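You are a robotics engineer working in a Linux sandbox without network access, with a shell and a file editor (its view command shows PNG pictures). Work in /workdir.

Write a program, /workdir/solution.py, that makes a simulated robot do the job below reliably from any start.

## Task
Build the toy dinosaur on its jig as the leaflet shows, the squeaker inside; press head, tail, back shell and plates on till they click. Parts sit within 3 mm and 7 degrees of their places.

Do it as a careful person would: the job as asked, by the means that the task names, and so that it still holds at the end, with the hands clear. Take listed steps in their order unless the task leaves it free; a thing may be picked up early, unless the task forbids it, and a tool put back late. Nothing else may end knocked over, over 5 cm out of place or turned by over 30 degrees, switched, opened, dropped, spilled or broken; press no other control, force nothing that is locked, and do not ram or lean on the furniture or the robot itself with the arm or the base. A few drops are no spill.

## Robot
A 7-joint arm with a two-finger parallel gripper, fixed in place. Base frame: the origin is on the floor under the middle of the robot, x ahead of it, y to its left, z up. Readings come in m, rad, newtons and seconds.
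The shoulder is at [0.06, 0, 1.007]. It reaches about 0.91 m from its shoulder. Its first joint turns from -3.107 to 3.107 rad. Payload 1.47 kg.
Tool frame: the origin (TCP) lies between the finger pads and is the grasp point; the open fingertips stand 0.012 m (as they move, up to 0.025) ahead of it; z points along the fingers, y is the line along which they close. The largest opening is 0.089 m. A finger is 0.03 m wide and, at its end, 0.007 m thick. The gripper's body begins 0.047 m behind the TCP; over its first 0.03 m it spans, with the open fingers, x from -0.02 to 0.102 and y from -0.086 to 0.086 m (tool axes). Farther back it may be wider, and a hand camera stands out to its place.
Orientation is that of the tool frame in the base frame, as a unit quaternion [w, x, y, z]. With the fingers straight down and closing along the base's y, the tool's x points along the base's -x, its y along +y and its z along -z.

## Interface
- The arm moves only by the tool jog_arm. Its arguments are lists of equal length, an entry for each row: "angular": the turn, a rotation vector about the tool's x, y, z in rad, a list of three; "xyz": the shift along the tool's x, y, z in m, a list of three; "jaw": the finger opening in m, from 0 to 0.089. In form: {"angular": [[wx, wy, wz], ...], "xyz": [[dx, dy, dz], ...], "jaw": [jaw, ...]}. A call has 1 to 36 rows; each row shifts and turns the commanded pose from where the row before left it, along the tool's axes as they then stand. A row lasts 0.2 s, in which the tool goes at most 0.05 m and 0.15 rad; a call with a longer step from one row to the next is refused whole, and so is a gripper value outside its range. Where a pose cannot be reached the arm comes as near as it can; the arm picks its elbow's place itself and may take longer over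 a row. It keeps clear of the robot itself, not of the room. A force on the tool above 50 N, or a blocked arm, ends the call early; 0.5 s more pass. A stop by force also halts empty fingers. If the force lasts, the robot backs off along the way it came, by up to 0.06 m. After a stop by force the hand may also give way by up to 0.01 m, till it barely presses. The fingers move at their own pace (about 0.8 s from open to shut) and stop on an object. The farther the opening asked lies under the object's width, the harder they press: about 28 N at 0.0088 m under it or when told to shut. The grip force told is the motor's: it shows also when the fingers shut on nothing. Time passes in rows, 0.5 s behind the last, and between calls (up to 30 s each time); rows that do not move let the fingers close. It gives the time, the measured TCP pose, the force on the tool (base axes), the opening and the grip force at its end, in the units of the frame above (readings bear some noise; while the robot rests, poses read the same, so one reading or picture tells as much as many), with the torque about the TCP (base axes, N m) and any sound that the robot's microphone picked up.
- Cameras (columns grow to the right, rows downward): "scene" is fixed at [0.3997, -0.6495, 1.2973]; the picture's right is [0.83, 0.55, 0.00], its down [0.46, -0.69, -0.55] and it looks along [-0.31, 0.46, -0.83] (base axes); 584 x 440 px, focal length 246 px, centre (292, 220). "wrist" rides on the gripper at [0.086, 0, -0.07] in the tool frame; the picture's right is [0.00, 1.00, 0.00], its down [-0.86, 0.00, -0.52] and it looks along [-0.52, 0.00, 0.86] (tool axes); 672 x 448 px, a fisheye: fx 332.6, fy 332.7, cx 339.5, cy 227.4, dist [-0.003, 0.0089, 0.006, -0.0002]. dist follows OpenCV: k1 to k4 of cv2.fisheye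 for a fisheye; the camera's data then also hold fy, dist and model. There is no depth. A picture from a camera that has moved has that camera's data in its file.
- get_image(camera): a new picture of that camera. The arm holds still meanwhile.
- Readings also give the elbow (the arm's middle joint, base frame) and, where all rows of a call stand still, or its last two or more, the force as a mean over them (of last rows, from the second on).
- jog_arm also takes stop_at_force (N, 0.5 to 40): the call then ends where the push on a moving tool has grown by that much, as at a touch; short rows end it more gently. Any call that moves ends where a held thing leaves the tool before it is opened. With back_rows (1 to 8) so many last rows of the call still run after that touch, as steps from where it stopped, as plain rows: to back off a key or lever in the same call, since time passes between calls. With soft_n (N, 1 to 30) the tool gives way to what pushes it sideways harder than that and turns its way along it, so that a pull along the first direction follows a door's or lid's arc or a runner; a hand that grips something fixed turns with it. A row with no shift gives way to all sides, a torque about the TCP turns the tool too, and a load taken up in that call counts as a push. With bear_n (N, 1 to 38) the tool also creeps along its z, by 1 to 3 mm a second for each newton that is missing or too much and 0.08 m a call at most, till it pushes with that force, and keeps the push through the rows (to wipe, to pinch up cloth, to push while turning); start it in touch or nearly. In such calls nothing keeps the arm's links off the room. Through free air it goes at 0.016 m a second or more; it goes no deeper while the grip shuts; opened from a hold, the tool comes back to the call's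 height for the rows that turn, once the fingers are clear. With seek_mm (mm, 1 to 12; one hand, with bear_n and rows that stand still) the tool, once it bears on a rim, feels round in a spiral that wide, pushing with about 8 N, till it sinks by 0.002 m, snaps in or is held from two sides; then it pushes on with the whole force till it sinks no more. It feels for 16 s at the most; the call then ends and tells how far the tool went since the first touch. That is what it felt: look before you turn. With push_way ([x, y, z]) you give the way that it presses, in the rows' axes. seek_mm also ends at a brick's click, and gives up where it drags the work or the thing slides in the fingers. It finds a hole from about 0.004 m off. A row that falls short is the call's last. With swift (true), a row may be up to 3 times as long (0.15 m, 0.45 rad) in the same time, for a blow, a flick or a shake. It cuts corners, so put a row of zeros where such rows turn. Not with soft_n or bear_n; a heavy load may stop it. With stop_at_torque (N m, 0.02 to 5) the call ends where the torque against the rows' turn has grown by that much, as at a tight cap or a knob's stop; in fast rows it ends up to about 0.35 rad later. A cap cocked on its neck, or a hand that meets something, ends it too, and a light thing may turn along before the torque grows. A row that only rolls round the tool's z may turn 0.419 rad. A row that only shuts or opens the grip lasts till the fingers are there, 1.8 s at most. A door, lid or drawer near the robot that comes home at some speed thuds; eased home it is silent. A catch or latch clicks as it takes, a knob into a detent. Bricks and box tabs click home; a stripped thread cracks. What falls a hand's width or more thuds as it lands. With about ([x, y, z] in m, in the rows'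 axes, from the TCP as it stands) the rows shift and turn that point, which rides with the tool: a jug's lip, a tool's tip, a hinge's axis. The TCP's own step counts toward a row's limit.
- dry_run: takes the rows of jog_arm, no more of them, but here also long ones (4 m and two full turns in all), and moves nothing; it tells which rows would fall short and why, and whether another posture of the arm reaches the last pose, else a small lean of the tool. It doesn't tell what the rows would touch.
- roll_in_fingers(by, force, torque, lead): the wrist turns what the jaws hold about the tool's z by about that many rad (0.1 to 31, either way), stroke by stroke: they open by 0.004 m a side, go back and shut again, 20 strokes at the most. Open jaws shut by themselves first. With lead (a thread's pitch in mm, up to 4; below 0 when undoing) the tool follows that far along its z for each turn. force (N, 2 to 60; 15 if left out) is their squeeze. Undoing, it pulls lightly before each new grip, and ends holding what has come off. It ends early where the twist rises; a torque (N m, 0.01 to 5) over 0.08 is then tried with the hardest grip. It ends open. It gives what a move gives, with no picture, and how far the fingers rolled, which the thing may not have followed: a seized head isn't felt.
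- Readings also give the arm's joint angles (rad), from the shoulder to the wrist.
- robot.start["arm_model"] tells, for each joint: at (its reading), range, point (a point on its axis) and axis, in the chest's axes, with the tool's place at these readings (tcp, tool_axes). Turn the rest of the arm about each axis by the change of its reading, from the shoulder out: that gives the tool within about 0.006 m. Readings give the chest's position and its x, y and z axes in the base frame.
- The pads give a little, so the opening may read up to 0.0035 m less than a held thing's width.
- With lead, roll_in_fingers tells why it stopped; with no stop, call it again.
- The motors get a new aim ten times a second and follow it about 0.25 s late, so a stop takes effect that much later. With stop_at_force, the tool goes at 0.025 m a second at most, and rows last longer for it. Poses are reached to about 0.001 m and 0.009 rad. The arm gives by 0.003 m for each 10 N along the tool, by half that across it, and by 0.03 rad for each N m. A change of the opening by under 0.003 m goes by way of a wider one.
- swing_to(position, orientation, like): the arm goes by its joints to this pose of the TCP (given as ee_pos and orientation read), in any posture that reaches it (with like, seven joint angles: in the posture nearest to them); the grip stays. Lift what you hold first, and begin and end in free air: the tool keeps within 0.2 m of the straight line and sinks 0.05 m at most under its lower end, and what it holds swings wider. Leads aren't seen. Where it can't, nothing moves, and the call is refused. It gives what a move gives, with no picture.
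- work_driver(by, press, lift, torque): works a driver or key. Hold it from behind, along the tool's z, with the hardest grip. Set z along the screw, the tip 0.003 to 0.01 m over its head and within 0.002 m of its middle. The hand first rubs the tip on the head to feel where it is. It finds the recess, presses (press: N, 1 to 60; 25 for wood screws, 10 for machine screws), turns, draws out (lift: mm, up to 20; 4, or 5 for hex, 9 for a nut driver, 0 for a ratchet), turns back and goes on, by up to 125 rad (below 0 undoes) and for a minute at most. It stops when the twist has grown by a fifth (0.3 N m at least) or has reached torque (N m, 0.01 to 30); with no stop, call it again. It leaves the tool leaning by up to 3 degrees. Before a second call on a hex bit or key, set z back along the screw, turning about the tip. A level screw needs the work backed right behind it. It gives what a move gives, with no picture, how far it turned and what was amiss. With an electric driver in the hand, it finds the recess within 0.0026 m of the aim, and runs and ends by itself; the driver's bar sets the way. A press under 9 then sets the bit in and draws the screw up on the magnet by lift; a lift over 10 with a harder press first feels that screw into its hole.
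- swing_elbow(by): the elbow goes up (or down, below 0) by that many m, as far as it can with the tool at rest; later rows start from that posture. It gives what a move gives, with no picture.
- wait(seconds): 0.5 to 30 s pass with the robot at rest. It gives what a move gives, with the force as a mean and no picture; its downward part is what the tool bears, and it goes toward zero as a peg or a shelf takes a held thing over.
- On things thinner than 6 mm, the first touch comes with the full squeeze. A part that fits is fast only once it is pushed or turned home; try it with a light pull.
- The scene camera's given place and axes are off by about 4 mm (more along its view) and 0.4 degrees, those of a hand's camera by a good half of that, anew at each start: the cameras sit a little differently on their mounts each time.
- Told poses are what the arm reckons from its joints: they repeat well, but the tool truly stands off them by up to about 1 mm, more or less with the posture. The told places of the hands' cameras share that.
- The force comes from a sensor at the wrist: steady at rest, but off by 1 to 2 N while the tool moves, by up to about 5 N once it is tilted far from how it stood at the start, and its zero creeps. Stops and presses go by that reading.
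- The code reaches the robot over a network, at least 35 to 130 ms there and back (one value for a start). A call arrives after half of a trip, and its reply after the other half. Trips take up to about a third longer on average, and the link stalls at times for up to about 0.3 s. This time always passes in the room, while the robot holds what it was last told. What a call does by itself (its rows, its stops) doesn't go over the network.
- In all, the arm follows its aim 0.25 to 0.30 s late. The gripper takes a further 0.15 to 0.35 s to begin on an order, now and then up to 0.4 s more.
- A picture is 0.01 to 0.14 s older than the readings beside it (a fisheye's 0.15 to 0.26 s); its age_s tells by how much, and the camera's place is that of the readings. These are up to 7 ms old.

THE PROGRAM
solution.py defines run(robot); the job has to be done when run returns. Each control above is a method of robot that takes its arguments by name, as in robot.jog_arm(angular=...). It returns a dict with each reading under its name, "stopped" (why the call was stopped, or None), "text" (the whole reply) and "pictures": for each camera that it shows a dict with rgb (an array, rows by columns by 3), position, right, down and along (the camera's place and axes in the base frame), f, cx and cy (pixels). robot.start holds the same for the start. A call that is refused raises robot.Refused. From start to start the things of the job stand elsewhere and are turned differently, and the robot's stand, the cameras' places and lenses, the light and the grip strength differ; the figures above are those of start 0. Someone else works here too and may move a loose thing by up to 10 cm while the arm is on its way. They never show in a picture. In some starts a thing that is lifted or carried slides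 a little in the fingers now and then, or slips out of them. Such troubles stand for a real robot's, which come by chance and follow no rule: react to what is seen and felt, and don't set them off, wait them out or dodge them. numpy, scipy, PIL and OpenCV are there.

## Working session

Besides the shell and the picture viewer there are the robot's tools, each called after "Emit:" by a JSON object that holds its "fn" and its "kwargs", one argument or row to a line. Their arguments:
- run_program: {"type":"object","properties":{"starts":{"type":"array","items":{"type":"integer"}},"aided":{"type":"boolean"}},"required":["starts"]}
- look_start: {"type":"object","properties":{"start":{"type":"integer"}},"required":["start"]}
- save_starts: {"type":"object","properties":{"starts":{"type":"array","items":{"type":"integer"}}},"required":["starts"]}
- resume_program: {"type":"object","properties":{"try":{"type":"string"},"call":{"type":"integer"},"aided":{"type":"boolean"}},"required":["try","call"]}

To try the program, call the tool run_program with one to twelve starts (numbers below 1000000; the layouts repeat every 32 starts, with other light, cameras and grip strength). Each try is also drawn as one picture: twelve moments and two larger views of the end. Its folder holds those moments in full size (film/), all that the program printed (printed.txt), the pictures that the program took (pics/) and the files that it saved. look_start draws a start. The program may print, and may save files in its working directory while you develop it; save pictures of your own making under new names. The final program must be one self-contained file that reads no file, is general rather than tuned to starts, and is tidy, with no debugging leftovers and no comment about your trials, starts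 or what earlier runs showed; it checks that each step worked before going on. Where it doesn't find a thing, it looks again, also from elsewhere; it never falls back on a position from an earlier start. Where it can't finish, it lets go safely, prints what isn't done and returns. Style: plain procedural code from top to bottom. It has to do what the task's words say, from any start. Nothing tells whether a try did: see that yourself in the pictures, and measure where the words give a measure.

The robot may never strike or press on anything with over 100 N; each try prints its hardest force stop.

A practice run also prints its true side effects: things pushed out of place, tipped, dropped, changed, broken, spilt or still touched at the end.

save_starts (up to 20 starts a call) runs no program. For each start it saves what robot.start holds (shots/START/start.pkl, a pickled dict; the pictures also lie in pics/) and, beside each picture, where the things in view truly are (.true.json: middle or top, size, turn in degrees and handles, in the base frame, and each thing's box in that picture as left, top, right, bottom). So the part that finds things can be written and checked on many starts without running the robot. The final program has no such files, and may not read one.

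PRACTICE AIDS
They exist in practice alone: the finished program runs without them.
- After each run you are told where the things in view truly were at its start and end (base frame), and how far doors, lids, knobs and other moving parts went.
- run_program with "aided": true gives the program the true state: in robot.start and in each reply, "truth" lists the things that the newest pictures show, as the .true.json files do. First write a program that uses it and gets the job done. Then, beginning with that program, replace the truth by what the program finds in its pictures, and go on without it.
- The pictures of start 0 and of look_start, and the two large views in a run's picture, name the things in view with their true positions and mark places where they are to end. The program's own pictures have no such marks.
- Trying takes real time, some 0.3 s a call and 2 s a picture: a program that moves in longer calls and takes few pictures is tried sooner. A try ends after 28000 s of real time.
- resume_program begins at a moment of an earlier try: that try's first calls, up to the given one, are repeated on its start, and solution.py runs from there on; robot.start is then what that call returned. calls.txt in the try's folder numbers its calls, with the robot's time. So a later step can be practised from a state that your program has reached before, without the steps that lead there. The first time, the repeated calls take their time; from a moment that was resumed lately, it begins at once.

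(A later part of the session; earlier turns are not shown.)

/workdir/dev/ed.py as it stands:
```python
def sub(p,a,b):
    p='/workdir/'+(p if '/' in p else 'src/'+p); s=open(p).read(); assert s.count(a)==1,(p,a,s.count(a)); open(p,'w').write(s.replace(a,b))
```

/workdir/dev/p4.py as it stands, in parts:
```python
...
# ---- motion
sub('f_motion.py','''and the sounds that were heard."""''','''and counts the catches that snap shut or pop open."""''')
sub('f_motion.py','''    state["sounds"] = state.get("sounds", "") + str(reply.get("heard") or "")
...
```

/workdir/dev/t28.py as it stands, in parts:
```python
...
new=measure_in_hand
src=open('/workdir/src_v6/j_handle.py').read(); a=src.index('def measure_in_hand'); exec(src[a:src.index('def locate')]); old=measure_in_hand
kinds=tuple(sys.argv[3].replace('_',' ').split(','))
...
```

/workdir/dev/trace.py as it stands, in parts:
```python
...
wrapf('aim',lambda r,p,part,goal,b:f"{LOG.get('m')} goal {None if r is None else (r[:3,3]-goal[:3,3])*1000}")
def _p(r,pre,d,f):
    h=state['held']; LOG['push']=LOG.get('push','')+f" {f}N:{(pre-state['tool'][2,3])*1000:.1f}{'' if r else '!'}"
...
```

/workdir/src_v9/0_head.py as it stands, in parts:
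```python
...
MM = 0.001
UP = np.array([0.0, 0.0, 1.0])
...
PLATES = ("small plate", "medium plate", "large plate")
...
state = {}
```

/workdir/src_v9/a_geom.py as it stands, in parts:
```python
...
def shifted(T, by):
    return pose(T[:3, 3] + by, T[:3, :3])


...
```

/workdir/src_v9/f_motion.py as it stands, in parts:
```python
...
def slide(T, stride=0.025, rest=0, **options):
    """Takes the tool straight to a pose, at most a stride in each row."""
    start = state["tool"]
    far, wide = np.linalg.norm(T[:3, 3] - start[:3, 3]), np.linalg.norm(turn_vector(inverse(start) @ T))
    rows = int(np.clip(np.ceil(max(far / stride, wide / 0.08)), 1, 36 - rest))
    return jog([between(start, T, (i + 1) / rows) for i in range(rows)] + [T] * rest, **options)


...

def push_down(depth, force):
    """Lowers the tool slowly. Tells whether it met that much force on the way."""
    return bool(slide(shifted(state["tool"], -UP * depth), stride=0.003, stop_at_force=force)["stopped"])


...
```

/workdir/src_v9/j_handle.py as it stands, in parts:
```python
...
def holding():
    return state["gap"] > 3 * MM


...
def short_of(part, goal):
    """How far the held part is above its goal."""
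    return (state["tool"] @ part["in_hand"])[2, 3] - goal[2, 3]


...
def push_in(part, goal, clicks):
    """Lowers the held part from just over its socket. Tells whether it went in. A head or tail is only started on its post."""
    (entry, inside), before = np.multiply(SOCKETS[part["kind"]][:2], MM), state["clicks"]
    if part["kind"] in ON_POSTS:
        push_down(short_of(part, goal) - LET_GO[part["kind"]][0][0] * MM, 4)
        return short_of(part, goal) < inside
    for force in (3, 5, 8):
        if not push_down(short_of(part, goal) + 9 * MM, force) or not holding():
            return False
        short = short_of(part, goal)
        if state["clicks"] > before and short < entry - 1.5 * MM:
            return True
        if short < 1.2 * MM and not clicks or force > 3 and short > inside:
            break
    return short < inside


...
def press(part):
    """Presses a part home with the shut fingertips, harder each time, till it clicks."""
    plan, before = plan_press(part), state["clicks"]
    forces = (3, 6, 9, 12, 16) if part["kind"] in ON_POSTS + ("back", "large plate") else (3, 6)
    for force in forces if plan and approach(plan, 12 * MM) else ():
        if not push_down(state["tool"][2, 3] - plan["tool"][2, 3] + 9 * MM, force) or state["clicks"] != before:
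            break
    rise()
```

```bash
cd /workdir && cat dev/ed.py && python3 - <<'EOF'
import sys; sys.path.insert(0,'dev')
from ed import sub
sub('f_motion.py','''def push_down(depth, force):
    """Lowers the tool slowly. Tells whether it met that much force on the way."""
    return bool(slide(shifted(state["tool"], -UP * depth), stride=0.003, stop_at_force=force)["stopped"])
''','''def push_down(depth, force, gently=False):
    """Lowers the tool slowly; gently, it overshoots less at a touch. Tells whether it met that much force on the way."""
    return bool(slide(shifted(state["tool"], -UP * depth), stride=0.0013 if gently else 0.003, stop_at_force=force)["stopped"])
''')
sub('j_handle.py','''    """Lowers the held part from just over its socket. Tells whether it went in. A head or tail is only started on its post."""
''','''    """Lowers the held part from just over its socket. Tells whether it went in.

    A head or a tail is only started on its post. A plate goes in gently, since a jolt on it would spring the back shell open.
    """
''')
sub('j_handle.py','''        if not push_down(short_of(part, goal) + 9 * MM, force) or not holding():''','''        if not push_down(short_of(part, goal) + 9 * MM, force, part["kind"] in PLATES) or not holding():''')
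sub('j_handle.py','''        if not push_down(state["tool"][2, 3] - plan["tool"][2, 3] + 9 * MM, force) or state["clicks"] != before:
            break''','''        depth = state["tool"][2, 3] - plan["tool"][2, 3] + 9 * MM
        if not push_down(depth, force, part["kind"] == "small plate") or state["clicks"] != before:
            break''')
EOF
sed -i 's/^def _p(r,pre,d,f):/def _p(r,pre,d,f,g=False):/; s/wrapf(.push_down.,_p,lambda d,f:/wrapf("push_down",_p,lambda d,f,g=False:/' dev/trace.py; grep -n "push_down" dev/trace.py; diff -r src src_v9; awk 'length>140' src/*.py; ./mk.sh dev/trace.py
```

```text
def sub(p,a,b):
    p='/workdir/'+(p if '/' in p else 'src/'+p); s=open(p).read(); assert s.count(a)==1,(p,a,s.count(a)); open(p,'w').write(s.replace(a,b))
55:wrapf("push_down",_p,lambda d,f,g=False:state['tool'][2,3])
diff -r src/f_motion.py src_v9/f_motion.py
43,45c43,45
< def push_down(depth, force, gently=False):
<     """Lowers the tool slowly; gently, it overshoots less at a touch. Tells whether it met that much force on the way."""
<     return bool(slide(shifted(state["tool"], -UP * depth), stride=0.0013 if gently else 0.003, stop_at_force=force)["stopped"])
---
> def push_down(depth, force):
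>     """Lowers the tool slowly. Tells whether it met that much force on the way."""
>     return bool(slide(shifted(state["tool"], -UP * depth), stride=0.003, stop_at_force=force)["stopped"])
diff -r src/j_handle.py src_v9/j_handle.py
150,153c150
<     """Lowers the held part from just over its socket. Tells whether it went in.
< 
<     A head or a tail is only started on its post. A plate goes in gently, since a jolt on it would spring the back shell open.
<     """
---
>     """Lowers the held part from just over its socket. Tells whether it went in. A head or tail is only started on its post."""
159c156
<         if not push_down(short_of(part, goal) + 9 * MM, force, part["kind"] in PLATES) or not holding():
---
>         if not push_down(short_of(part, goal) + 9 * MM, force) or not holding():
252,253c249
<         depth = state["tool"][2, 3] - plan["tool"][2, 3] + 9 * MM
<         if not push_down(depth, force, part["kind"] == "small plate") or state["clicks"] != before:
---
>         if not push_down(state["tool"][2, 3] - plan["tool"][2, 3] + 9 * MM, force) or state["clicks"] != before:
2366 solution.py
```

Emit:
{"fn": "run_program", "kwargs": {
  "starts": [519,520,521,522,523,524,525,526,527,528,529,530]
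}}

```text
start 519: the program ran to its end; ended at 853 s after 621 calls; force stops 0; side effects: none; picture: runs/050_start519/film.png
truly, at the start (base frame, m): figure jig middle [0.46, -0.195, 0.75], turned -90.0 degrees; cream belly shell middle [0.347, -0.027, 0.762], turned -173.0 degrees; dinosaur leg middle [0.577, -0.316, 0.754], turned -105.0 degrees; dinosaur leg middle [0.606, -0.548, 0.754], turned 104.0 degrees; dinosaur leg middle [0.346, -0.288, 0.754], turned 96.0 degrees; dinosaur leg middle [0.45, -0.588, 0.754], turned 59.0 degrees; black squeaker middle [0.343, -0.134, 0.752], turned -158.0 degrees; dinosaur head middle [0.311, 0.075, 0.755], turned -82.0 degrees; dinosaur tail middle [0.653, 0.287, 0.755], turned 122.0 degrees; teal back shell middle [0.497, 0.021, 0.766], turned -177.0 degrees; small red back plate middle [0.562, -0.398, 0.754], turned -90.0 degrees; medium red back plate middle [0.528, -0.324, 0.758], turned 151.0 degrees; large red back plate middle [0.518, -0.455, 0.769], turned -90.0 degrees; medium red back plate middle [0.673, -0.587, 0.758], turned -174.0 degrees; small red back plate middle [0.374, -0.633, 0.754], turned 137.0 degrees; dinosaur leaflet middle [0.736, -0.177, 0.873], turned -97.0 degrees
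truly, at the end (base frame, m): figure jig middle [0.46, -0.195, 0.75], turned -90.0 degrees; dinosaur head middle [0.46, -0.123, 0.809], turned -89.0 degrees; dinosaur tail middle [0.46, -0.27, 0.809], turned -90.0 degrees; teal back shell middle [0.46, -0.195, 0.824], turned 90.0 degrees; small red back plate middle [0.46, -0.151, 0.847], turned -90.0 degrees; medium red back plate middle [0.46, -0.218, 0.853], turned 90.0 degrees; large red back plate middle [0.46, -0.195, 0.856], turned -90.0 degrees; medium red back plate middle [0.46, -0.172, 0.853], turned 90.0 degrees; small red back plate middle [0.46, -0.239, 0.847], turned -90.0 degrees; dinosaur leaflet middle [0.736, -0.177, 0.873], turned -97.0 degrees; white parts board middle [0.459, -0.455, 0.749], turned -90.0 degrees
The dinosaur is built.

start 520: the program ran to its end; ended at 950 s after 613 calls; force stops 0; side effects: none; picture: runs/050_start520/film.png
truly, at the start (base frame, m): figure jig middle [0.527, 0.307, 0.75], turned -87.0 degrees; cream belly shell middle [0.375, 0.219, 0.759], turned 142.0 degrees; dinosaur leg middle [0.635, -0.015, 0.751], turned -46.0 degrees; dinosaur leg middle [0.879, 0.005, 0.754], turned -51.0 degrees; dinosaur leg middle [0.551, 0.067, 0.751], turned 135.0 degrees; dinosaur leg middle [0.506, 0.101, 0.754], turned 4.0 degrees; black squeaker middle [0.649, -0.061, 0.752], turned -49.0 degrees; dinosaur head middle [0.274, 0.319, 0.755], turned 176.0 degrees; dinosaur tail middle [0.49, 0.551, 0.755], turned 150.0 degrees; teal back shell middle [0.211, 0.575, 0.765], turned 84.0 degrees; small red back plate middle [0.724, 0.267, 0.754], turned 33.0 degrees; medium red back plate middle [0.67, 0.367, 0.758], turned -77.0 degrees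; large red back plate middle [0.723, 0.15, 0.769], turned -45.0 degrees; medium red back plate middle [0.799, 0.05, 0.758], turned -32.0 degrees; small red back plate middle [0.852, 0.168, 0.754], turned -67.0 degrees; tray of dinosaur shells middle [0.271, 0.54, 0.747], turned -42.0 degrees
truly, at the end (base frame, m): figure jig middle [0.527, 0.307, 0.75], turned -87.0 degrees; cream belly shell middle [0.527, 0.308, 0.791], turned -87.0 degrees; dinosaur leg middle [0.509, 0.341, 0.768], turned 178.0 degrees; dinosaur leg middle [0.51, 0.273, 0.768], turned 19.0 degrees; dinosaur head middle [0.523, 0.38, 0.809], turned -87.0 degrees; dinosaur tail middle [0.531, 0.233, 0.809], turned -87.0 degrees; teal back shell middle [0.527, 0.308, 0.824], turned 93.0 degrees; small red back plate middle [0.524, 0.352, 0.847], turned -88.0 degrees; medium red back plate middle [0.528, 0.285, 0.853], turned -86.0 degrees; large red back plate middle [0.527, 0.308, 0.856], turned -88.0 degrees; medium red back plate middle [0.526, 0.331, 0.853], turned 94.0 degrees; small red back plate middle [0.529, 0.264, 0.847], turned -86.0 degrees
The dinosaur is built.

start 521: the program ran to its end; ended at 833 s after 575 calls; force stops 0; side effects: none; picture: runs/050_start521/film.png
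truly, at the start (base frame, m): figure jig middle [0.481, 0.307, 0.75], turned 89.0 degrees; cream belly shell middle [0.092, 0.48, 0.759], turned 136.0 degrees; dinosaur leg middle [0.819, 0.005, 0.754], turned -32.0 degrees; dinosaur leg middle [0.732, 0.094, 0.76], turned -116.0 degrees; dinosaur leg middle [0.808, 0.239, 0.754], turned 77.0 degrees; dinosaur leg middle [0.68, -0.041, 0.754], turned 141.0 degrees; black squeaker middle [0.841, 0.141, 0.752], turned -66.0 degrees; dinosaur head middle [0.165, 0.543, 0.759], turned -43.0 degrees; dinosaur tail middle [0.457, 0.546, 0.755], turned 86.0 degrees; teal back shell middle [0.243, 0.609, 0.765], turned -48.0 degrees; small red back plate middle [0.67, 0.337, 0.754], turned -138.0 degrees; medium red back plate middle [0.61, 0.232, 0.764], turned -18.0 degrees; large red back plate middle [0.688, 0.186, 0.769], turned -45.0 degrees; medium red back plate middle [0.657, 0.115, 0.764], turned -121.0 degrees; small red back plate middle [0.699, 0.06, 0.76], turned 71.0 degrees; tray of dinosaur shells middle [0.258, 0.534, 0.747], turned -45.0 degrees
truly, at the end (base frame, m): figure jig middle [0.481, 0.307, 0.75], turned 89.0 degrees; cream belly shell middle [0.481, 0.306, 0.791], turned 89.0 degrees; dinosaur leg middle [0.463, 0.341, 0.768], turned -174.0 degrees; dinosaur head middle [0.48, 0.234, 0.809], turned 89.0 degrees; dinosaur tail middle [0.483, 0.381, 0.809], turned 88.0 degrees; teal back shell middle [0.481, 0.306, 0.824], turned -91.0 degrees; small red back plate middle [0.48, 0.262, 0.847], turned -91.0 degrees; medium red back plate middle [0.481, 0.283, 0.853], turned 90.0 degrees; large red back plate middle [0.481, 0.306, 0.856], turned 88.0 degrees; medium red back plate middle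 [0.481, 0.329, 0.853], turned -91.0 degrees; small red back plate middle [0.482, 0.35, 0.847], turned 91.0 degrees; white parts board middle [0.647, 0.145, 0.749], turned -45.0 degrees
The dinosaur is built.

start 522: the program ran to its end; ended at 888 s after 609 calls; force stops 0; side effects: none; picture: runs/050_start522/film.png
truly, at the start (base frame, m): figure jig middle [0.39, 0.246, 0.75], turned -144.0 degrees; cream belly shell middle [0.3, 0.486, 0.763], turned 11.0 degrees; dinosaur leg middle [0.766, 0.353, 0.754], turned 63.0 degrees; dinosaur leg middle [0.417, 0.11, 0.754], turned -176.0 degrees; dinosaur leg middle [0.54, 0.039, 0.757], turned 141.0 degrees; dinosaur leg middle [0.678, 0.205, 0.754], turned 176.0 degrees; black squeaker middle [0.69, 0.046, 0.752], turned -89.0 degrees; dinosaur head middle [0.114, 0.41, 0.755], turned -137.0 degrees; dinosaur tail middle [0.168, 0.353, 0.755], turned -83.0 degrees; teal back shell middle [0.166, 0.601, 0.766], turned 4.0 degrees; medium red back plate middle [0.592, 0.267, 0.758], turned 45.0 degrees; large red back plate middle [0.606, 0.192, 0.769], turned -44.0 degrees; medium red back plate middle [0.87, 0.205, 0.758], turned 78.0 degrees; white parts board middle [0.565, 0.151, 0.749], turned -44.0 degrees
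truly, at the end (base frame, m): figure jig middle [0.39, 0.246, 0.75], turned -144.0 degrees; cream belly shell middle [0.39, 0.245, 0.791], turned -144.0 degrees; dinosaur leg middle [0.351, 0.241, 0.768], turned -99.0 degrees; dinosaur leg middle [0.408, 0.278, 0.768], turned -94.0 degrees; dinosaur head middle [0.448, 0.288, 0.809], turned -144.0 degrees; dinosaur tail middle [0.329, 0.201, 0.809], turned -144.0 degrees; teal back shell middle [0.39, 0.246, 0.824], turned 36.0 degrees; small red back plate middle [0.354, 0.22, 0.847], turned 36.0 degrees; medium red back plate middle [0.408, 0.259, 0.853], turned 36.0 degrees; large red back plate middle [0.39, 0.246, 0.856], turned 36.0 degrees; medium red back plate middle [0.371, 0.232, 0.853], turned -144.0 degrees; small red back plate middle [0.425, 0.271, 0.847], turned -145.0 degrees; white parts board middle [0.564, 0.15, 0.749], turned -44.0 degrees
The dinosaur is built.

start 523: the program ran to its end; ended at 937 s after 608 calls; force stops 0; side effects: none; picture: runs/050_start523/film.png
truly, at the start (base frame, m): figure jig middle [0.409, 0.225, 0.75], turned 47.0 degrees; cream belly shell middle [0.134, 0.64, 0.762], turned 158.0 degrees; dinosaur leg middle [0.462, 0.111, 0.754], turned -92.0 degrees; dinosaur leg middle [0.549, 0.265, 0.754], turned 63.0 degrees; dinosaur leg middle [0.522, 0.49, 0.754], turned 123.0 degrees; dinosaur leg middle [0.529, 0.421, 0.754], turned 140.0 degrees; black squeaker middle [0.765, 0.006, 0.752], turned 55.0 degrees; dinosaur head middle [0.329, 0.511, 0.759], turned 58.0 degrees; dinosaur tail middle [0.168, 0.413, 0.755], turned -6.0 degrees; teal back shell middle [0.353, 0.652, 0.761], turned -68.0 degrees; small red back plate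 middle [0.711, 0.296, 0.754], turned 175.0 degrees; medium red back plate middle [0.656, 0.318, 0.758], turned -106.0 degrees; large red back plate middle [0.688, 0.186, 0.769], turned -45.0 degrees; medium red back plate middle [0.637, 0.141, 0.764], turned 129.0 degrees; small red back plate middle [0.7, 0.126, 0.76], turned 76.0 degrees; white parts board middle [0.647, 0.145, 0.749], turned -45.0 degrees
truly, at the end (base frame, m): figure jig middle [0.409, 0.225, 0.75], turned 47.0 degrees; cream belly shell middle [0.409, 0.225, 0.791], turned 47.0 degrees; dinosaur leg middle [0.374, 0.21, 0.768], turned -76.0 degrees; dinosaur leg middle [0.418, 0.262, 0.768], turned 20.0 degrees; dinosaur head middle [0.36, 0.171, 0.809], turned 47.0 degrees; dinosaur tail middle [0.46, 0.279, 0.809], turned 47.0 degrees; teal back shell middle [0.409, 0.224, 0.824], turned -133.0 degrees; small red back plate middle [0.439, 0.257, 0.847], turned 49.0 degrees; medium red back plate middle [0.424, 0.241, 0.853], turned -132.0 degrees; large red back plate middle [0.409, 0.224, 0.856], turned 47.0 degrees; medium red back plate middle [0.393, 0.207, 0.853], turned -132.0 degrees; small red back plate middle [0.379, 0.192, 0.847], turned 47.0 degrees; white parts board middle [0.647, 0.145, 0.749], turned -45.0 degrees
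The dinosaur is built.

start 524: the program ran to its end; ended at 788 s after 571 calls; force stops 0; side effects: none; picture: runs/050_start524/film.png
truly, at the start (base frame, m): figure jig middle [0.46, -0.145, 0.75], turned -90.0 degrees; cream belly shell middle [0.313, 0.175, 0.759], turned 78.0 degrees; dinosaur leg middle [0.544, -0.316, 0.76], turned -120.0 degrees; dinosaur leg middle [0.337, -0.137, 0.754], turned -136.0 degrees; dinosaur leg middle [0.603, -0.276, 0.754], turned -61.0 degrees; dinosaur leg middle [0.416, -0.412, 0.76], turned -79.0 degrees; black squeaker middle [0.636, -0.399, 0.752], turned 87.0 degrees; dinosaur head middle [0.321, -0.078, 0.755], turned 9.0 degrees; dinosaur tail middle [0.636, 0.15, 0.755], turned -102.0 degrees; teal back shell middle [0.486, 0.256, 0.765], turned -157.0 degrees; small red back plate middle [0.621, -0.211, 0.754], turned -127.0 degrees; medium red back plate middle [0.554, -0.259, 0.758], turned -92.0 degrees; large red back plate middle [0.518, -0.405, 0.769], turned -90.0 degrees; medium red back plate middle [0.474, -0.46, 0.764], turned 38.0 degrees; small red back plate middle [0.501, -0.588, 0.754], turned 142.0 degrees; tray of dinosaur shells middle [0.472, 0.154, 0.747], turned -88.0 degrees
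truly, at the end (base frame, m): figure jig middle [0.46, -0.145, 0.75], turned -90.0 degrees; cream belly shell middle [0.46, -0.145, 0.791], turned -90.0 degrees; dinosaur leg middle [0.445, -0.111, 0.768], turned -43.0 degrees; dinosaur head middle [0.46, -0.072, 0.809], turned -89.0 degrees; dinosaur tail middle [0.46, -0.22, 0.809], turned -90.0 degrees; teal back shell middle [0.46, -0.144, 0.824], turned 90.0 degrees; small red back plate middle [0.46, -0.188, 0.847], turned -90.0 degrees; medium red back plate middle [0.46, -0.167, 0.853], turned -90.0 degrees; large red back plate middle [0.46, -0.144, 0.856], turned -90.0 degrees; medium red back plate middle [0.46, -0.121, 0.853], turned -90.0 degrees; small red back plate middle [0.46, -0.1, 0.847], turned 90.0 degrees; white parts board middle [0.46, -0.405, 0.749], turned -90.0 degrees; dinosaur leaflet middle [0.809, -0.189, 0.873], turned -79.0 degrees
The dinosaur is built.

start 525: the program ran to its end; ended at 943 s after 622 calls; force stops 0; side effects: none; picture: runs/050_start525/film.png
truly, at the start (base frame, m): figure jig middle [0.485, 0.182, 0.75], turned 41.0 degrees; cream belly shell middle [0.393, 0.291, 0.762], turned 80.0 degrees; dinosaur leg middle [0.577, 0.079, 0.757], turned -26.0 degrees; dinosaur leg middle [0.767, 0.011, 0.76], turned 109.0 degrees; dinosaur leg middle [0.635, 0.312, 0.754], turned 33.0 degrees; dinosaur leg middle [0.645, 0.23, 0.754], turned 45.0 degrees; black squeaker middle [0.828, 0.118, 0.752], turned -176.0 degrees; dinosaur head middle [0.37, 0.431, 0.759], turned 72.0 degrees; dinosaur tail middle [0.215, 0.371, 0.755], turned -128.0 degrees; teal back shell middle [0.559, 0.451, 0.761], turned 139.0 degrees; small red back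 plate middle [0.776, 0.27, 0.754], turned 108.0 degrees; medium red back plate middle [0.573, 0.297, 0.758], turned -76.0 degrees; medium red back plate middle [0.566, 0.038, 0.758], turned 2.0 degrees; tray of dinosaur shells middle [0.329, 0.463, 0.747], turned -45.0 degrees; dinosaur leaflet middle [0.792, 0.479, 0.873], turned -34.0 degrees
truly, at the end (base frame, m): figure jig middle [0.485, 0.182, 0.75], turned 41.0 degrees; cream belly shell middle [0.485, 0.182, 0.791], turned 41.0 degrees; dinosaur head middle [0.43, 0.134, 0.81], turned 41.0 degrees; dinosaur tail middle [0.541, 0.232, 0.809], turned 42.0 degrees; teal back shell middle [0.485, 0.182, 0.824], turned -139.0 degrees; small red back plate middle [0.452, 0.153, 0.847], turned -137.0 degrees; medium red back plate middle [0.502, 0.197, 0.853], turned 42.0 degrees; large red back plate middle [0.485, 0.182, 0.856], turned 43.0 degrees; medium red back plate middle [0.468, 0.167, 0.853], turned 41.0 degrees; small red back plate middle [0.518, 0.211, 0.847], turned -137.0 degrees
The dinosaur is built.

start 526: the program ran to its end; ended at 823 s after 584 calls; force stops 0; side effects: none; picture: runs/050_start526/film.png
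truly, at the start (base frame, m): figure jig middle [0.46, -0.095, 0.75], turned -90.0 degrees; cream belly shell middle [0.388, 0.124, 0.763], turned 12.0 degrees; dinosaur leg middle [0.364, -0.15, 0.754], turned -127.0 degrees; dinosaur leg middle [0.533, -0.237, 0.754], turned -155.0 degrees; dinosaur leg middle [0.581, -0.028, 0.754], turned 65.0 degrees; dinosaur leg middle [0.602, -0.242, 0.754], turned -45.0 degrees; black squeaker middle [0.479, -0.233, 0.752], turned -85.0 degrees; dinosaur head middle [0.301, 0.248, 0.755], turned 70.0 degrees; dinosaur tail middle [0.642, 0.258, 0.755], turned 131.0 degrees; teal back shell middle [0.457, 0.288, 0.766], turned -111.0 degrees; small red back plate middle [0.485, -0.326, 0.76], turned -109.0 degrees; medium red back plate middle [0.585, -0.437, 0.758], turned -24.0 degrees; large red back plate middle [0.518, -0.355, 0.769], turned -90.0 degrees; medium red back plate middle [0.581, -0.538, 0.758], turned -80.0 degrees; small red back plate middle [0.469, -0.395, 0.76], turned -143.0 degrees; white parts board middle [0.46, -0.355, 0.749], turned -90.0 degrees
truly, at the end (base frame, m): figure jig middle [0.46, -0.095, 0.75], turned -90.0 degrees; cream belly shell middle [0.46, -0.095, 0.791], turned -90.0 degrees; dinosaur leg middle [0.445, -0.06, 0.768], turned -92.0 degrees; dinosaur head middle [0.46, -0.022, 0.809], turned -89.0 degrees; dinosaur tail middle [0.46, -0.17, 0.809], turned -90.0 degrees; teal back shell middle [0.46, -0.094, 0.824], turned 90.0 degrees; small red back plate middle [0.46, -0.138, 0.847], turned -89.0 degrees; medium red back plate middle [0.46, -0.117, 0.853], turned -91.0 degrees; large red back plate middle [0.46, -0.094, 0.856], turned -90.0 degrees; medium red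 back plate middle [0.46, -0.071, 0.853], turned 90.0 degrees; small red back plate middle [0.46, -0.05, 0.847], turned 91.0 degrees; dinosaur leaflet middle [0.803, -0.139, 0.873], turned -84.0 degrees; white parts board middle [0.46, -0.355, 0.749], turned -90.0 degrees
The dinosaur is built.

start 527: the program ran to its end; ended at 854 s after 586 calls; force stops 0; side effects: none; picture: runs/050_start527/film.png
truly, at the start (base frame, m): figure jig middle [0.415, 0.23, 0.75], turned 96.0 degrees; cream belly shell middle [0.113, 0.514, 0.762], turned -113.0 degrees; dinosaur leg middle [0.674, 0.349, 0.754], turned -151.0 degrees; dinosaur leg middle [0.609, 0.231, 0.754], turned 119.0 degrees; dinosaur leg middle [0.539, 0.31, 0.754], turned -162.0 degrees; dinosaur leg middle [0.776, 0.193, 0.754], turned -58.0 degrees; black squeaker middle [0.718, 0.011, 0.758], turned -132.0 degrees; dinosaur head middle [0.58, 0.413, 0.755], turned 144.0 degrees; dinosaur tail middle [0.493, 0.499, 0.755], turned 165.0 degrees; teal back shell middle [0.257, 0.582, 0.765], turned -51.0 degrees; small red back plate middle [0.704, 0.226, 0.747], turned -170.0 degrees; medium red back plate middle [0.727, 0.299, 0.758], turned 49.0 degrees; large red back plate middle [0.723, 0.15, 0.769], turned -45.0 degrees; medium red back plate middle [0.557, 0.033, 0.758], turned 170.0 degrees; small red back plate middle [0.677, 0.088, 0.76], turned 174.0 degrees; tray of dinosaur shells middle [0.269, 0.507, 0.747], turned -48.0 degrees
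truly, at the end (base frame, m): figure jig middle [0.415, 0.23, 0.75], turned 96.0 degrees; cream belly shell middle [0.415, 0.23, 0.791], turned 96.0 degrees; dinosaur leg middle [0.43, 0.265, 0.768], turned -140.0 degrees; dinosaur leg middle [0.393, 0.261, 0.768], turned -83.0 degrees; dinosaur head middle [0.422, 0.158, 0.809], turned 96.0 degrees; dinosaur tail middle [0.407, 0.304, 0.809], turned 96.0 degrees; teal back shell middle [0.415, 0.229, 0.824], turned -84.0 degrees; small red back plate middle [0.41, 0.273, 0.847], turned 98.0 degrees; medium red back plate middle [0.412, 0.252, 0.853], turned -85.0 degrees; large red back plate middle [0.415, 0.229, 0.856], turned 96.0 degrees; medium red back plate middle [0.417, 0.207, 0.853], turned -85.0 degrees; small red back plate middle [0.419, 0.186, 0.847], turned -87.0 degrees
The dinosaur is built.

start 528: the program ran to its end; ended at 835 s after 568 calls; force stops 0; side effects: none; picture: runs/050_start528/film.png
truly, at the start (base frame, m): figure jig middle [0.455, -0.08, 0.75], turned 3.0 degrees; cream belly shell middle [0.592, 0.097, 0.759], turned 88.0 degrees; dinosaur leg middle [0.567, -0.342, 0.754], turned -26.0 degrees; dinosaur leg middle [0.47, -0.273, 0.76], turned -116.0 degrees; dinosaur leg middle [0.404, 0.044, 0.754], turned 29.0 degrees; dinosaur leg middle [0.583, -0.591, 0.754], turned -166.0 degrees; black squeaker middle [0.629, -0.201, 0.752], turned -106.0 degrees; dinosaur head middle [0.315, 0.177, 0.755], turned 152.0 degrees; dinosaur tail middle [0.331, 0.311, 0.755], turned 83.0 degrees; teal back shell middle [0.463, 0.326, 0.765], turned 28.0 degrees; small red back plate middle [0.637, -0.347, 0.754], turned -155.0 degrees; medium red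 back plate middle [0.54, -0.252, 0.764], turned -27.0 degrees; large red back plate middle [0.518, -0.305, 0.769], turned -90.0 degrees; medium red back plate middle [0.401, -0.509, 0.758], turned -77.0 degrees; small red back plate middle [0.47, -0.369, 0.76], turned -161.0 degrees; white parts board middle [0.46, -0.305, 0.749], turned -90.0 degrees
truly, at the end (base frame, m): figure jig middle [0.455, -0.08, 0.75], turned 4.0 degrees; cream belly shell middle [0.455, -0.08, 0.791], turned 4.0 degrees; dinosaur leg middle [0.487, -0.059, 0.768], turned -42.0 degrees; dinosaur leg middle [0.42, -0.067, 0.768], turned 92.0 degrees; dinosaur head middle [0.382, -0.085, 0.81], turned 4.0 degrees; dinosaur tail middle [0.53, -0.075, 0.809], turned 4.0 degrees; teal back shell middle [0.455, -0.081, 0.824], turned 4.0 degrees; small red back plate middle [0.499, -0.078, 0.847], turned 4.0 degrees; medium red back plate middle [0.478, -0.079, 0.853], turned 3.0 degrees; large red back plate middle [0.455, -0.081, 0.856], turned 3.0 degrees; medium red back plate middle [0.432, -0.082, 0.853], turned 4.0 degrees; small red back plate middle [0.411, -0.083, 0.847], turned -177.0 degrees; dinosaur leaflet middle [0.787, -0.03, 0.873], turned -84.0 degrees; white parts board middle [0.459, -0.305, 0.749], turned -90.0 degrees
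The dinosaur is built.

start 529: the program ran to its end; ended at 853 s after 585 calls; force stops 0; side effects: none; picture: runs/050_start529/film.png
truly, at the start (base frame, m): figure jig middle [0.494, -0.148, 0.75], turned -93.0 degrees; cream belly shell middle [0.353, 0.222, 0.763], turned -5.0 degrees; dinosaur leg middle [0.319, -0.437, 0.754], turned 164.0 degrees; dinosaur leg middle [0.617, -0.423, 0.754], turned 164.0 degrees; dinosaur leg middle [0.345, -0.244, 0.754], turned 115.0 degrees; dinosaur leg middle [0.4, -0.257, 0.754], turned -155.0 degrees; black squeaker middle [0.578, -0.472, 0.752], turned -53.0 degrees; dinosaur head middle [0.392, 0.053, 0.759], turned 76.0 degrees; dinosaur tail middle [0.381, -0.107, 0.755], turned 80.0 degrees; teal back shell middle [0.505, 0.19, 0.765], turned -93.0 degrees; small red back plate middle [0.358, -0.354, 0.747], turned 141.0 degrees; medium red back plate middle [0.646, -0.336, 0.758], turned 85.0 degrees; large red back plate middle [0.518, -0.405, 0.769], turned -90.0 degrees; medium red back plate middle [0.632, -0.473, 0.758], turned -138.0 degrees; small red back plate middle [0.511, -0.591, 0.754], turned -47.0 degrees; white parts board middle [0.46, -0.405, 0.749], turned -90.0 degrees
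truly, at the end (base frame, m): figure jig middle [0.494, -0.148, 0.75], turned -93.0 degrees; cream belly shell middle [0.494, -0.148, 0.791], turned -93.0 degrees; dinosaur leg middle [0.481, -0.113, 0.768], turned 143.0 degrees; dinosaur head middle [0.498, -0.075, 0.809], turned -93.0 degrees; dinosaur tail middle [0.489, -0.222, 0.809], turned -94.0 degrees; teal back shell middle [0.494, -0.147, 0.824], turned 87.0 degrees; small red back plate middle [0.492, -0.191, 0.847], turned 85.0 degrees; medium red back plate middle [0.496, -0.124, 0.853], turned 88.0 degrees; large red back plate middle [0.494, -0.147, 0.856], turned -93.0 degrees; medium red back plate middle [0.493, -0.17, 0.853], turned -95.0 degrees; small red back plate middle [0.497, -0.103, 0.847], turned -94.0 degrees; dinosaur leaflet middle [0.809, -0.128, 0.873], turned -99.0 degrees
The dinosaur is built.

start 530: the program ran to its end; ended at 1724 s after 1152 calls; force stops 0; side effects: none; picture: runs/050_start530/film.png
truly, at the start (base frame, m): figure jig middle [0.448, 0.079, 0.75], turned 3.0 degrees; cream belly shell middle [0.297, 0.378, 0.762], turned -118.0 degrees; dinosaur leg middle [0.289, 0.022, 0.754], turned -151.0 degrees; dinosaur leg middle [0.581, -0.38, 0.754], turned 41.0 degrees; dinosaur leg middle [0.299, 0.104, 0.754], turned 97.0 degrees; dinosaur leg middle [0.268, -0.176, 0.754], turned 167.0 degrees; black squeaker middle [0.351, -0.042, 0.752], turned 139.0 degrees; dinosaur head middle [0.47, 0.411, 0.759], turned 55.0 degrees; dinosaur tail middle [0.252, 0.246, 0.755], turned 59.0 degrees; teal back shell middle [0.658, 0.45, 0.761], turned 124.0 degrees; small red back plate middle [0.48, -0.09, 0.745], turned 33.0 degrees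; medium red back plate middle [0.637, -0.239, 0.758], turned -98.0 degrees; large red back plate middle [0.468, -0.205, 0.769], turned -90.0 degrees; medium red back plate middle [0.513, -0.292, 0.745], turned 119.0 degrees; small red back plate middle [0.538, -0.411, 0.754], turned 103.0 degrees; white parts board middle [0.41, -0.205, 0.749], turned -90.0 degrees
truly, at the end (base frame, m): figure jig middle [0.448, 0.079, 0.75], turned 3.0 degrees; cream belly shell middle [0.448, 0.08, 0.791], turned 3.0 degrees; dinosaur leg middle [0.481, 0.1, 0.768], turned 139.0 degrees; dinosaur leg middle [0.413, 0.093, 0.768], turned -134.0 degrees; dinosaur head middle [0.376, 0.076, 0.809], turned 3.0 degrees; dinosaur tail middle [0.523, 0.085, 0.809], turned 4.0 degrees; teal back shell middle [0.448, 0.08, 0.824], turned 3.0 degrees; medium red back plate middle [0.471, 0.081, 0.853], turned 2.0 degrees; large red back plate middle [0.448, 0.08, 0.856], turned 2.0 degrees; small red back plate middle [0.492, 0.082, 0.847], turned 2.0 degrees; tray of dinosaur shells middle [0.41, 0.345, 0.747], turned -90.0 degrees
TIME LIMIT
```

```bash
cd /workdir && cp solution_clean_v9.py solution.py; sed -n '/sits back/,$p' runs/050_start530/trace.txt | cut -c1-200 | awk 'NR<=150'
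```

```text
741s c480 v92 sits back home [0.4 0.  0.3] -0.1 cs0.92
749s c486 v94 inspect small [ 537.5 -410.7  754.3] r0.07 -> small plate [ 537.8 -410.6  754.5] q0.77 L0 h104 views 2
749s c486 v94 plan_step small plate c0.4(p0.2 q0.2) y0 s0 d5 t15/15 m7
765s c496 v95 pick_up True gap 10.0/10.0
770s c500 v96 aim hand q0.71 [-0.9 -0.9 -0.6] [-0.2 -0.  -0.7] goal [ 0.   0.1 -0.2]
775s c504 v97 aim hand q0.67 [-0.5 -0.3  0.4] [-0.6 -0.2 -0.7] goal [-0.1 -0.1  0.2]
780s c506 v97 HEARD snap
780s c506 v97 set_in ok short 1.2 F[-0.1, 0.5, 0.7] 3N:13.8
791s c516 v99 sits small plate home [-0.3 -0.3  0.8] -1.5 cs0.94
799s c522 v101 inspect medium [ 512.6 -290.6  745. ] r0.07 -> medium plate [ 513.3 -290.9  745. ] q0.84 L90 h119 views 2
799s c522 v101 plan_step medium plate STAGE-lying c19.6(p0.9 q0.3) y2.5 s8 d2 t0/0 m7
823s c533 v102 pick_up True gap 19.2/19.2
828s c536 v103 aim hand q0.59 [-0.3 -0.9 -0.8] [-1.4  0.2 -0.3] goal [0. 0. 0.]
846s c549 v105 inspect medium [ 317.5 -422.5  745. ] r0.07 -> medium plate [ 317.4 -422.2  745. ] q0.82 L90 h67 views 2
846s c549 v105 plan_step medium plate STAGE-slot c12.2(p3.1 q0.3) y2.5 s-12 d2 t60/30 m7
854s c550 v105 travel NOROUTE
854s c550 v105 pick_up False gap -1.0/19.2
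862s c557 v107 inspect medium [ 317.4 -422.2  745. ] r0.07 -> medium plate [ 317.3 -422.1  745. ] q0.81 L90 h-113 views 2
862s c557 v107 plan_step medium plate STAGE-slot c12.2(p3.1 q0.3) y2.5 s-12 d2 t60/30 m7
870s c558 v107 travel NOROUTE
870s c558 v107 pick_up False gap -1.0/19.2
880s c565 v109 inspect medium [ 637.1 -236.9  757.9] r0.07 -> medium plate [ 637.3 -237.8  758. ] q0.81 L0 h83 views 2
880s c565 v109 plan_step medium plate c0.8(p0.0 q0.1) y0 s8 d7 t0/0 m7
892s c572 v110 come_down floor 0.0 miss [-0.  -0.7  0.7]
895s c575 v110 pick_up True gap 10.0/10.0
900s c579 v111 aim hand q0.72 [ 0.6 -0.8 -0.4] [-0.  -0.5 -1.2] goal [ 0.5  0.  -0.4]
905s c583 v112 aim hand q0.73 [ 0.6 -0.3 -0.9] [-0.2 -0.6 -0.8] goal [ 0.2  0.  -0. ]
909s c585 v112 HEARD snap
909s c585 v112 set_in ok short 1.1 F[0.1, 1.3, 0.6] 3N:14.2
921s c595 v114 sits medium plate home [-0.4 -0.2  0.6] -1.5 cs0.96
928s c601 v116 inspect large [ 468.  -204.4  772.5] r0.07 -> large plate [ 467.9 -203.8  769.4] q0.81 L0 h91 views 2
928s c601 v116 plan_step large plate c0.9(p0.2 q0.0) y0 s8 d9 t0/0 m7
947s c611 v117 pick_up True gap 10.0/10.0
951s c615 v118 aim hand q0.60 [ 0.6 -0.8 -0.4] [ 0.1  0.2 -1.6] goal [ 0.3  0.5 -0.1]
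956s c619 v119 aim hand q0.56 [ 0.8 -0.1 -0.7] [-0.3 -0.4 -0. ] goal [0.  0.2 0.2]
961s c621 v119 HEARD snap
961s c621 v119 set_in ok short -0.1 F[0.1, 1.3, 0.3] 3N:14.6
973s c631 v121 sits large plate home [-0.6 -0.4 -0.1] -1.5 cs0.89
983s c638 v123 inspect medium [ 317.3 -422.1  745. ] r0.07 -> medium plate [ 317.1 -422.   745. ] q0.83 L90 h-113 views 2
983s c638 v123 plan_step medium plate STAGE-slot c12.3(p3.1 q0.3) y2.5 s-12 d2 t60/30 m7
1004s c648 v124 come_down floor 1.0 miss [-0.   0.6 -0.3]
1008s c652 v124 pick_up True gap 19.2/19.2
1008s c652 v124 travel NOROUTE
1008s c652 v124 deliver FAILED gap 19.2
1010s c654 v125 travel NOROUTE
1010s c654 v125 deliver FAILED gap 19.2
1012s c657 v126 aim hand q0.77 [-0.2 -0.1  0.2] [ 0.  1. -0.] goal [0. 0. 0.]
1023s c663 v126 give_up set down
1035s c673 v128 inspect medium [479.4 -90.4 744.9] r0.07 -> small plate [479.8 -89.6 745. ] q0.81 L90 h-145 views 2
1048s c685 v132 overview 
1058s c691 v134 inspect medium [451.9  10.8 763. ] r0.1 -> small plate [480.3 -90.2 745. ] q0.71 L90 h-146 views 2
1070s c700 v137 inspect medium [359.6  45.1 763.3] r0.1 -> None views 3
1083s c711 v140 inspect medium [443.2 150.5 763.8] r0.1 -> None views 3
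1097s c721 v143 inspect medium [535.5 116.2 763.5] r0.1 -> None views 3
1109s c729 v145 inspect medium [ 332.5 -407.5  755.1] r0.17 -> medium plate [ 318.8 -422.1  745. ] q0.79 L90 h-114 views 2
1118s c735 v147 sits back home [ 1.  -0.4  0.6] -0.2 cs0.89
1118s c735 v147 sits small plate home [ 0.2 -0.3  0.6] -0.9 cs0.98
1118s c735 v147 sits medium plate home [-0.5 -0.1  0.5] -0.0 cs0.95
1118s c735 v147 sits large plate home [-0.5 -0.1 -0.3] -2.1 cs0.89
1118s c735 v147 plan_step medium plate STAGE-slot c12.2(p3.1 q0.3) y2.5 s-12 d2 t60/30 m7
1139s c745 v148 come_down floor 0.8 miss [-0.2  0.  -0.4]
1144s c749 v148 pick_up True gap 19.2/19.2
1144s c749 v148 travel NOROUTE
1144s c749 v148 deliver FAILED gap 19.2
1145s c751 v149 travel NOROUTE
1145s c751 v149 deliver FAILED gap 19.2
1148s c754 v150 aim hand q0.78 [0.  0.1 0.1] [-0.1  0.9 -0.2] goal [0. 0. 0.]
1159s c760 v150 give_up set down
1176s c775 v154 overview 
1187s c781 v156 inspect medium [452.7  10.5 762.9] r0.1 -> small plate [480.5 -90.1 745. ] q0.73 L90 h-146 views 2
1202s c792 v159 inspect medium [360.3  44.6 763.3] r0.1 -> None views 3
1219s c803 v162 inspect medium [443.6 150.2 763.9] r0.1 -> None views 3
1232s c813 v165 inspect medium [536.  116.1 763.5] r0.1 -> None views 3
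1244s c821 v167 inspect medium [ 332.5 -407.5  755.1] r0.17 -> medium plate [ 318.4 -422.2  745. ] q0.79 L90 h-114 views 2
1254s c827 v169 sits back home [ 1.1 -0.4  0.1] -0.2 cs0.85
1254s c827 v169 sits small plate home [ 0.1 -0.4  1. ] -0.3 cs0.98
1254s c827 v169 sits medium plate home [-0.9 -0.2  0.5] -0.5 cs0.97
1254s c827 v169 sits large plate home [-0.3 -0.2  0.1] -1.5 cs0.90
1254s c827 v169 plan_step medium plate STAGE-slot c12.2(p3.1 q0.3) y2.5 s-12 d2 t60/30 m7
1274s c837 v170 come_down floor 0.8 miss [-0.6  0.6 -0. ]
1279s c841 v170 pick_up True gap 19.2/19.2
1279s c841 v170 travel NOROUTE
1279s c841 v170 deliver FAILED gap 19.2
1280s c843 v171 travel NOROUTE
1280s c843 v171 deliver FAILED gap 19.2
1283s c846 v172 aim hand q0.78 [-0.  -0.1 -0.3] [ 0.1  1.1 -0.2] goal [0. 0. 0.]
1293s c852 v172 give_up set down
1310s c867 v176 overview 
1319s c873 v178 inspect medium [452.6  10.5 762.8] r0.1 -> small plate [480.4 -90.1 745. ] q0.72 L90 h-146 views 2
1334s c884 v181 inspect medium [360.2  44.7 763.2] r0.1 -> None views 3
1350s c895 v184 inspect medium [443.6 150.3 763.7] r0.1 -> None views 3
1364s c905 v187 inspect medium [536.  116.1 763.3] r0.1 -> None views 3
1378s c913 v189 inspect medium [ 332.5 -407.5  755.1] r0.17 -> medium plate [ 319.6 -421.6  745. ] q0.79 L90 h-114 views 2
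1386s c919 v191 sits back home [ 1.1 -0.4  0.4] -0.0 cs0.90
1386s c919 v191 sits small plate home [-0.1 -0.3  1.2] -0.8 cs0.97
1386s c919 v191 sits medium plate home [-0.9 -0.3  0.5] -0.8 cs0.96
1386s c919 v191 sits large plate home [-0.4 -0.3  0.1] -1.3 cs0.93
1386s c919 v191 plan_step medium plate STAGE-slot c12.2(p3.1 q0.3) y2.5 s-12 d2 t60/30 m7
1408s c929 v192 come_down floor 0.9 miss [ 0.  -0.2  0.6]
1413s c933 v192 pick_up True gap 19.2/19.2
1413s c933 v192 travel NOROUTE
1413s c933 v192 deliver FAILED gap 19.2
1414s c935 v193 travel NOROUTE
1414s c935 v193 deliver FAILED gap 19.2
1417s c938 v194 aim hand q0.76 [ 0.2 -0.3  0.1] [0.3 1.2 0.3] goal [0. 0. 0.]
1427s c944 v194 give_up set down
1444s c959 v198 overview 
1453s c965 v200 inspect medium [452.6  10.5 762.7] r0.1 -> small plate [480.4 -90.  745. ] q0.72 L90 h-146 views 2
1468s c976 v203 inspect medium [360.2  44.7 763.1] r0.1 -> None views 3
1486s c987 v206 inspect medium [443.6 150.2 763.7] r0.1 -> None views 3
1499s c997 v209 inspect medium [536.  116.1 763.3] r0.1 -> None views 3
1513s c1005 v211 inspect medium [ 332.5 -407.5  755.1] r0.17 -> medium plate [ 318.9 -422.5  745. ] q0.79 L90 h-114 views 2
1522s c1011 v213 sits back home [ 1.2 -0.4  0.5] -0.0 cs0.88
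1522s c1011 v213 sits small plate home [-0.5 -0.2  0.8] -0.7 cs0.98
1522s c1011 v213 sits medium plate home [-0.8 -0.1  0.4] -0.5 cs0.96
1522s c1011 v213 sits large plate home [-0.3 -0.2  0.1] -1.7 cs0.89
1522s c1011 v213 plan_step medium plate STAGE-slot c12.2(p3.1 q0.3) y2.5 s-12 d2 t60/30 m7
1543s c1021 v214 come_down floor 0.9 miss [ 0.  -0.1 -0.2]
1548s c1025 v214 pick_up True gap 19.2/19.2
1548s c1025 v214 travel NOROUTE
1548s c1025 v214 deliver FAILED gap 19.2
1549s c1027 v215 travel NOROUTE
1549s c1027 v215 deliver FAILED gap 19.2
1552s c1030 v216 aim hand q0.79 [-0.1  0.   0.2] [0.1 1.3 0.3] goal [0. 0. 0.]
1562s c1036 v216 give_up set down
1579s c1051 v220 overview 
1588s c1057 v222 inspect medium [452.7  10.5 762.6] r0.1 -> small plate [480.5 -90.2 745. ] q0.72 L90 h-146 views 2
1602s c1068 v225 inspect medium [360.3  44.6 763. ] r0.1 -> None views 3
1619s c1079 v228 inspect medium [443.7 150.2 763.6] r0.1 -> None views 3
1632s c1089 v231 inspect medium [536.1 116.  763.1] r0.1 -> None views 3
1646s c1097 v233 inspect medium [ 332.5 -407.5  755.1] r0.17 -> medium plate [ 318.8 -422.4  744.3] q0.82 L92 h-113 views 2
1656s c1104 v235 sits back home [ 1.1 -0.4  0.7] 0.0 cs0.88
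1656s c1104 v235 sits small plate home [-0.2 -0.2  0.5] -1.3 cs0.97
1656s c1104 v235 sits medium plate home [-0.7 -0.1  0.3] -0.2 cs0.96
1656s c1104 v235 sits large plate home [ 0.  -0.3 -0. ] -1.6 cs0.91
1656s c1104 v235 plan_step medium plate NONE
1667s c1111 v237 inspect medium [ 318.8 -422.4  744.3] r0.07 -> medium plate [ 318.8 -421.8  745. ] q0.83 L90 h-114 views 2
1667s c1111 v237 plan_step medium plate STAGE-slot c12.3(p3.1 q0.3) y2.5 s-12 d2 t60/30 m7
1688s c1121 v238 come_down floor 0.9 miss [-0.1 -0.3 -0.4]
1693s c1125 v238 pick_up True gap 19.2/19.2
1693s c1125 v238 travel NOROUTE
1693s c1125 v238 deliver FAILED gap 19.2
1695s c1127 v239 travel NOROUTE
1695s c1127 v239 deliver FAILED gap 19.2
1697s c1130 v240 aim hand q0.76 [-0.3 -0.1 -0.1] [-0.9  0.9 -0.7] goal [0. 0. 0.]
1707s c1136 v240 give_up set down
1724s c1151 v244 overview 
1724s c1151 v244 END cpu 252.928149141 MB 401 [('leg', 1), ('head', 0.25), ('back', 0.25), ('medium plate', 2.25), ('medium plate', 7)]
```

```bash
cd /workdir && for s in 519 520 521 522 523 524 525 526 527 528 529; do echo == $s; sed -n '/sits back/,$p' runs/050_start$s/trace.txt | grep -E "set_in|press|pop|near|away" | sed 's/.*short//' | cut -c1-100; done
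```

```text
== 519
 0.2 F[-0.2, -0.3, 0.0] 3N:14.6
 0.9 F[-0.1, -0.1, -0.1] 3N:13.2
 0.2 F[-0.1, 0.1, -0.4] 3N:14.9
 3.3 F[0.0, -0.4, 0.5] 3N:12.0 5N:0.0 8N:0.1
788s c570 v111 press medium plate True 3N:12.6
 1.3 F[0.2, 0.0, 0.0] 3N:13.5
== 520
 -1.2 F[0.3, 0.5, 0.5] 3N:16.1
 0.7 F[0.4, 0.3, 0.7] 3N:14.5
 2.7 F[-0.8, 0.3, 0.5] 3N:3.7 5N:0.0 3N:3.2 5N:0.0 3N:12.7
 1.1 F[0.2, 0.1, 0.9] 3N:13.0
 2.4 F[-0.3, 0.1, 1.0] 3N:12.8
== 521
 0.9 F[0.2, 0.0, 0.4] 3N:14.4
 -0.5 F[0.0, 0.4, 0.1] 3N:16.1
 1.3 F[0.5, 1.0, 0.2] 3N:14.1
 1.9 F[0.5, 0.5, 0.3] 3N:13.4
 0.9 F[0.7, 0.4, 0.1] 3N:14.1
824s c568 v113 sits small plate near [-2.5 -0.5  0.3] 1.0 cs0.94
== 522
 0.9 F[0.2, 0.5, -0.1] 3N:13.6
 -0.6 F[-0.2, 0.7, 0.6] 3N:15.8
 0.1 F[0.3, 0.7, 0.2] 3N:14.8
 1.3 F[0.4, 0.8, 1.2] 3N:13.8
 2.1 F[1.0, 0.6, 1.4] 3N:4.2 5N:8.5
 1.6 F[1.3, 0.8, 0.6] 3N:13.0
== 523
 0.2 F[-0.1, 0.4, 0.3] 3N:14.9
 1.4 F[0.6, 0.4, 0.6] 3N:13.8
 0.5 F[0.5, 0.2, 0.5] 3N:5.4 5N:9.3
 2.1 F[0.4, 0.1, 0.2] 3N:13.1
 1.1 F[-0.3, 0.9, -0.3] 3N:5.8 5N:8.3
928s c601 v121 sits small plate near [-1.5  0.4  0.2] 0.9 cs0.97
== 524
 -0.8 F[0.1, 1.3, 0.2] 3N:15.5
 0.5 F[0.3, 0.9, 0.2] 3N:14.4
 0.4 F[0.1, 1.0, 0.2] 3N:14.8
 1.2 F[0.6, 0.8, 0.5] 3N:14.3
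 1.6 F[0.8, 0.5, 0.2] 3N:13.1
== 525
 1.7 F[-0.5, 1.4, 2.8] 3N:13.2
 1.1 F[0.5, 0.3, 0.3] 3N:13.2
 0.9 F[-0.4, 0.3, 1.0] 3N:14.6
 1.9 F[-0.5, -0.1, 0.3] 3N:13.4
 1.7 F[0.0, 0.7, 1.9] 3N:13.7
== 526
 0.1 F[-1.3, -0.7, 0.4] 3N:15.3
 0.9 F[-1.5, -1.0, 0.5] 3N:14.3
 -0.1 F[-2.4, -1.1, 0.9] 3N:7.1 5N:7.7
 0.7 F[-1.8, -0.9, 0.8] 3N:6.5 5N:7.7
 1.4 F[-1.2, -1.0, 1.0] 3N:13.2
== 527
 -1.9 F[0.8, -2.8, 1.3] 3N:16.7
 0.2 F[-0.1, -1.3, 0.3] 3N:15.4
 1.2 F[0.1, -0.5, 0.5] 3N:13.2
 1.4 F[-0.1, -0.1, 0.4] 3N:13.6
 0.7 F[-0.2, -0.6, 0.3] 3N:14.1
== 528
 2.6 F[1.3, 0.1, -0.4] 3N:12.9
 0.7 F[0.6, 0.1, -0.1] 3N:14.3
 0.9 F[0.2, 0.6, 0.8] 3N:14.7
 0.9 F[-0.1, 0.0, 0.7] 3N:13.6
 0.9 F[0.2, 0.4, 0.7] 3N:14.3
== 529
 -0.4 F[0.0, 0.2, 1.1] 3N:8.0 5N:7.5
 1.5 F[-0.9, 0.4, 1.3] 3N:13.9 5N:0.0 8N:0.1
679s c461 v88 press medium plate True 3N:11.8
 0.6 F[-0.6, 0.1, 0.8] 3N:7.5 5N:7.8
 1.4 F[-0.8, 0.5, -0.7] 3N:13.3
 2.0 F[-0.9, 0.0, 0.7] 3N:13.1
```

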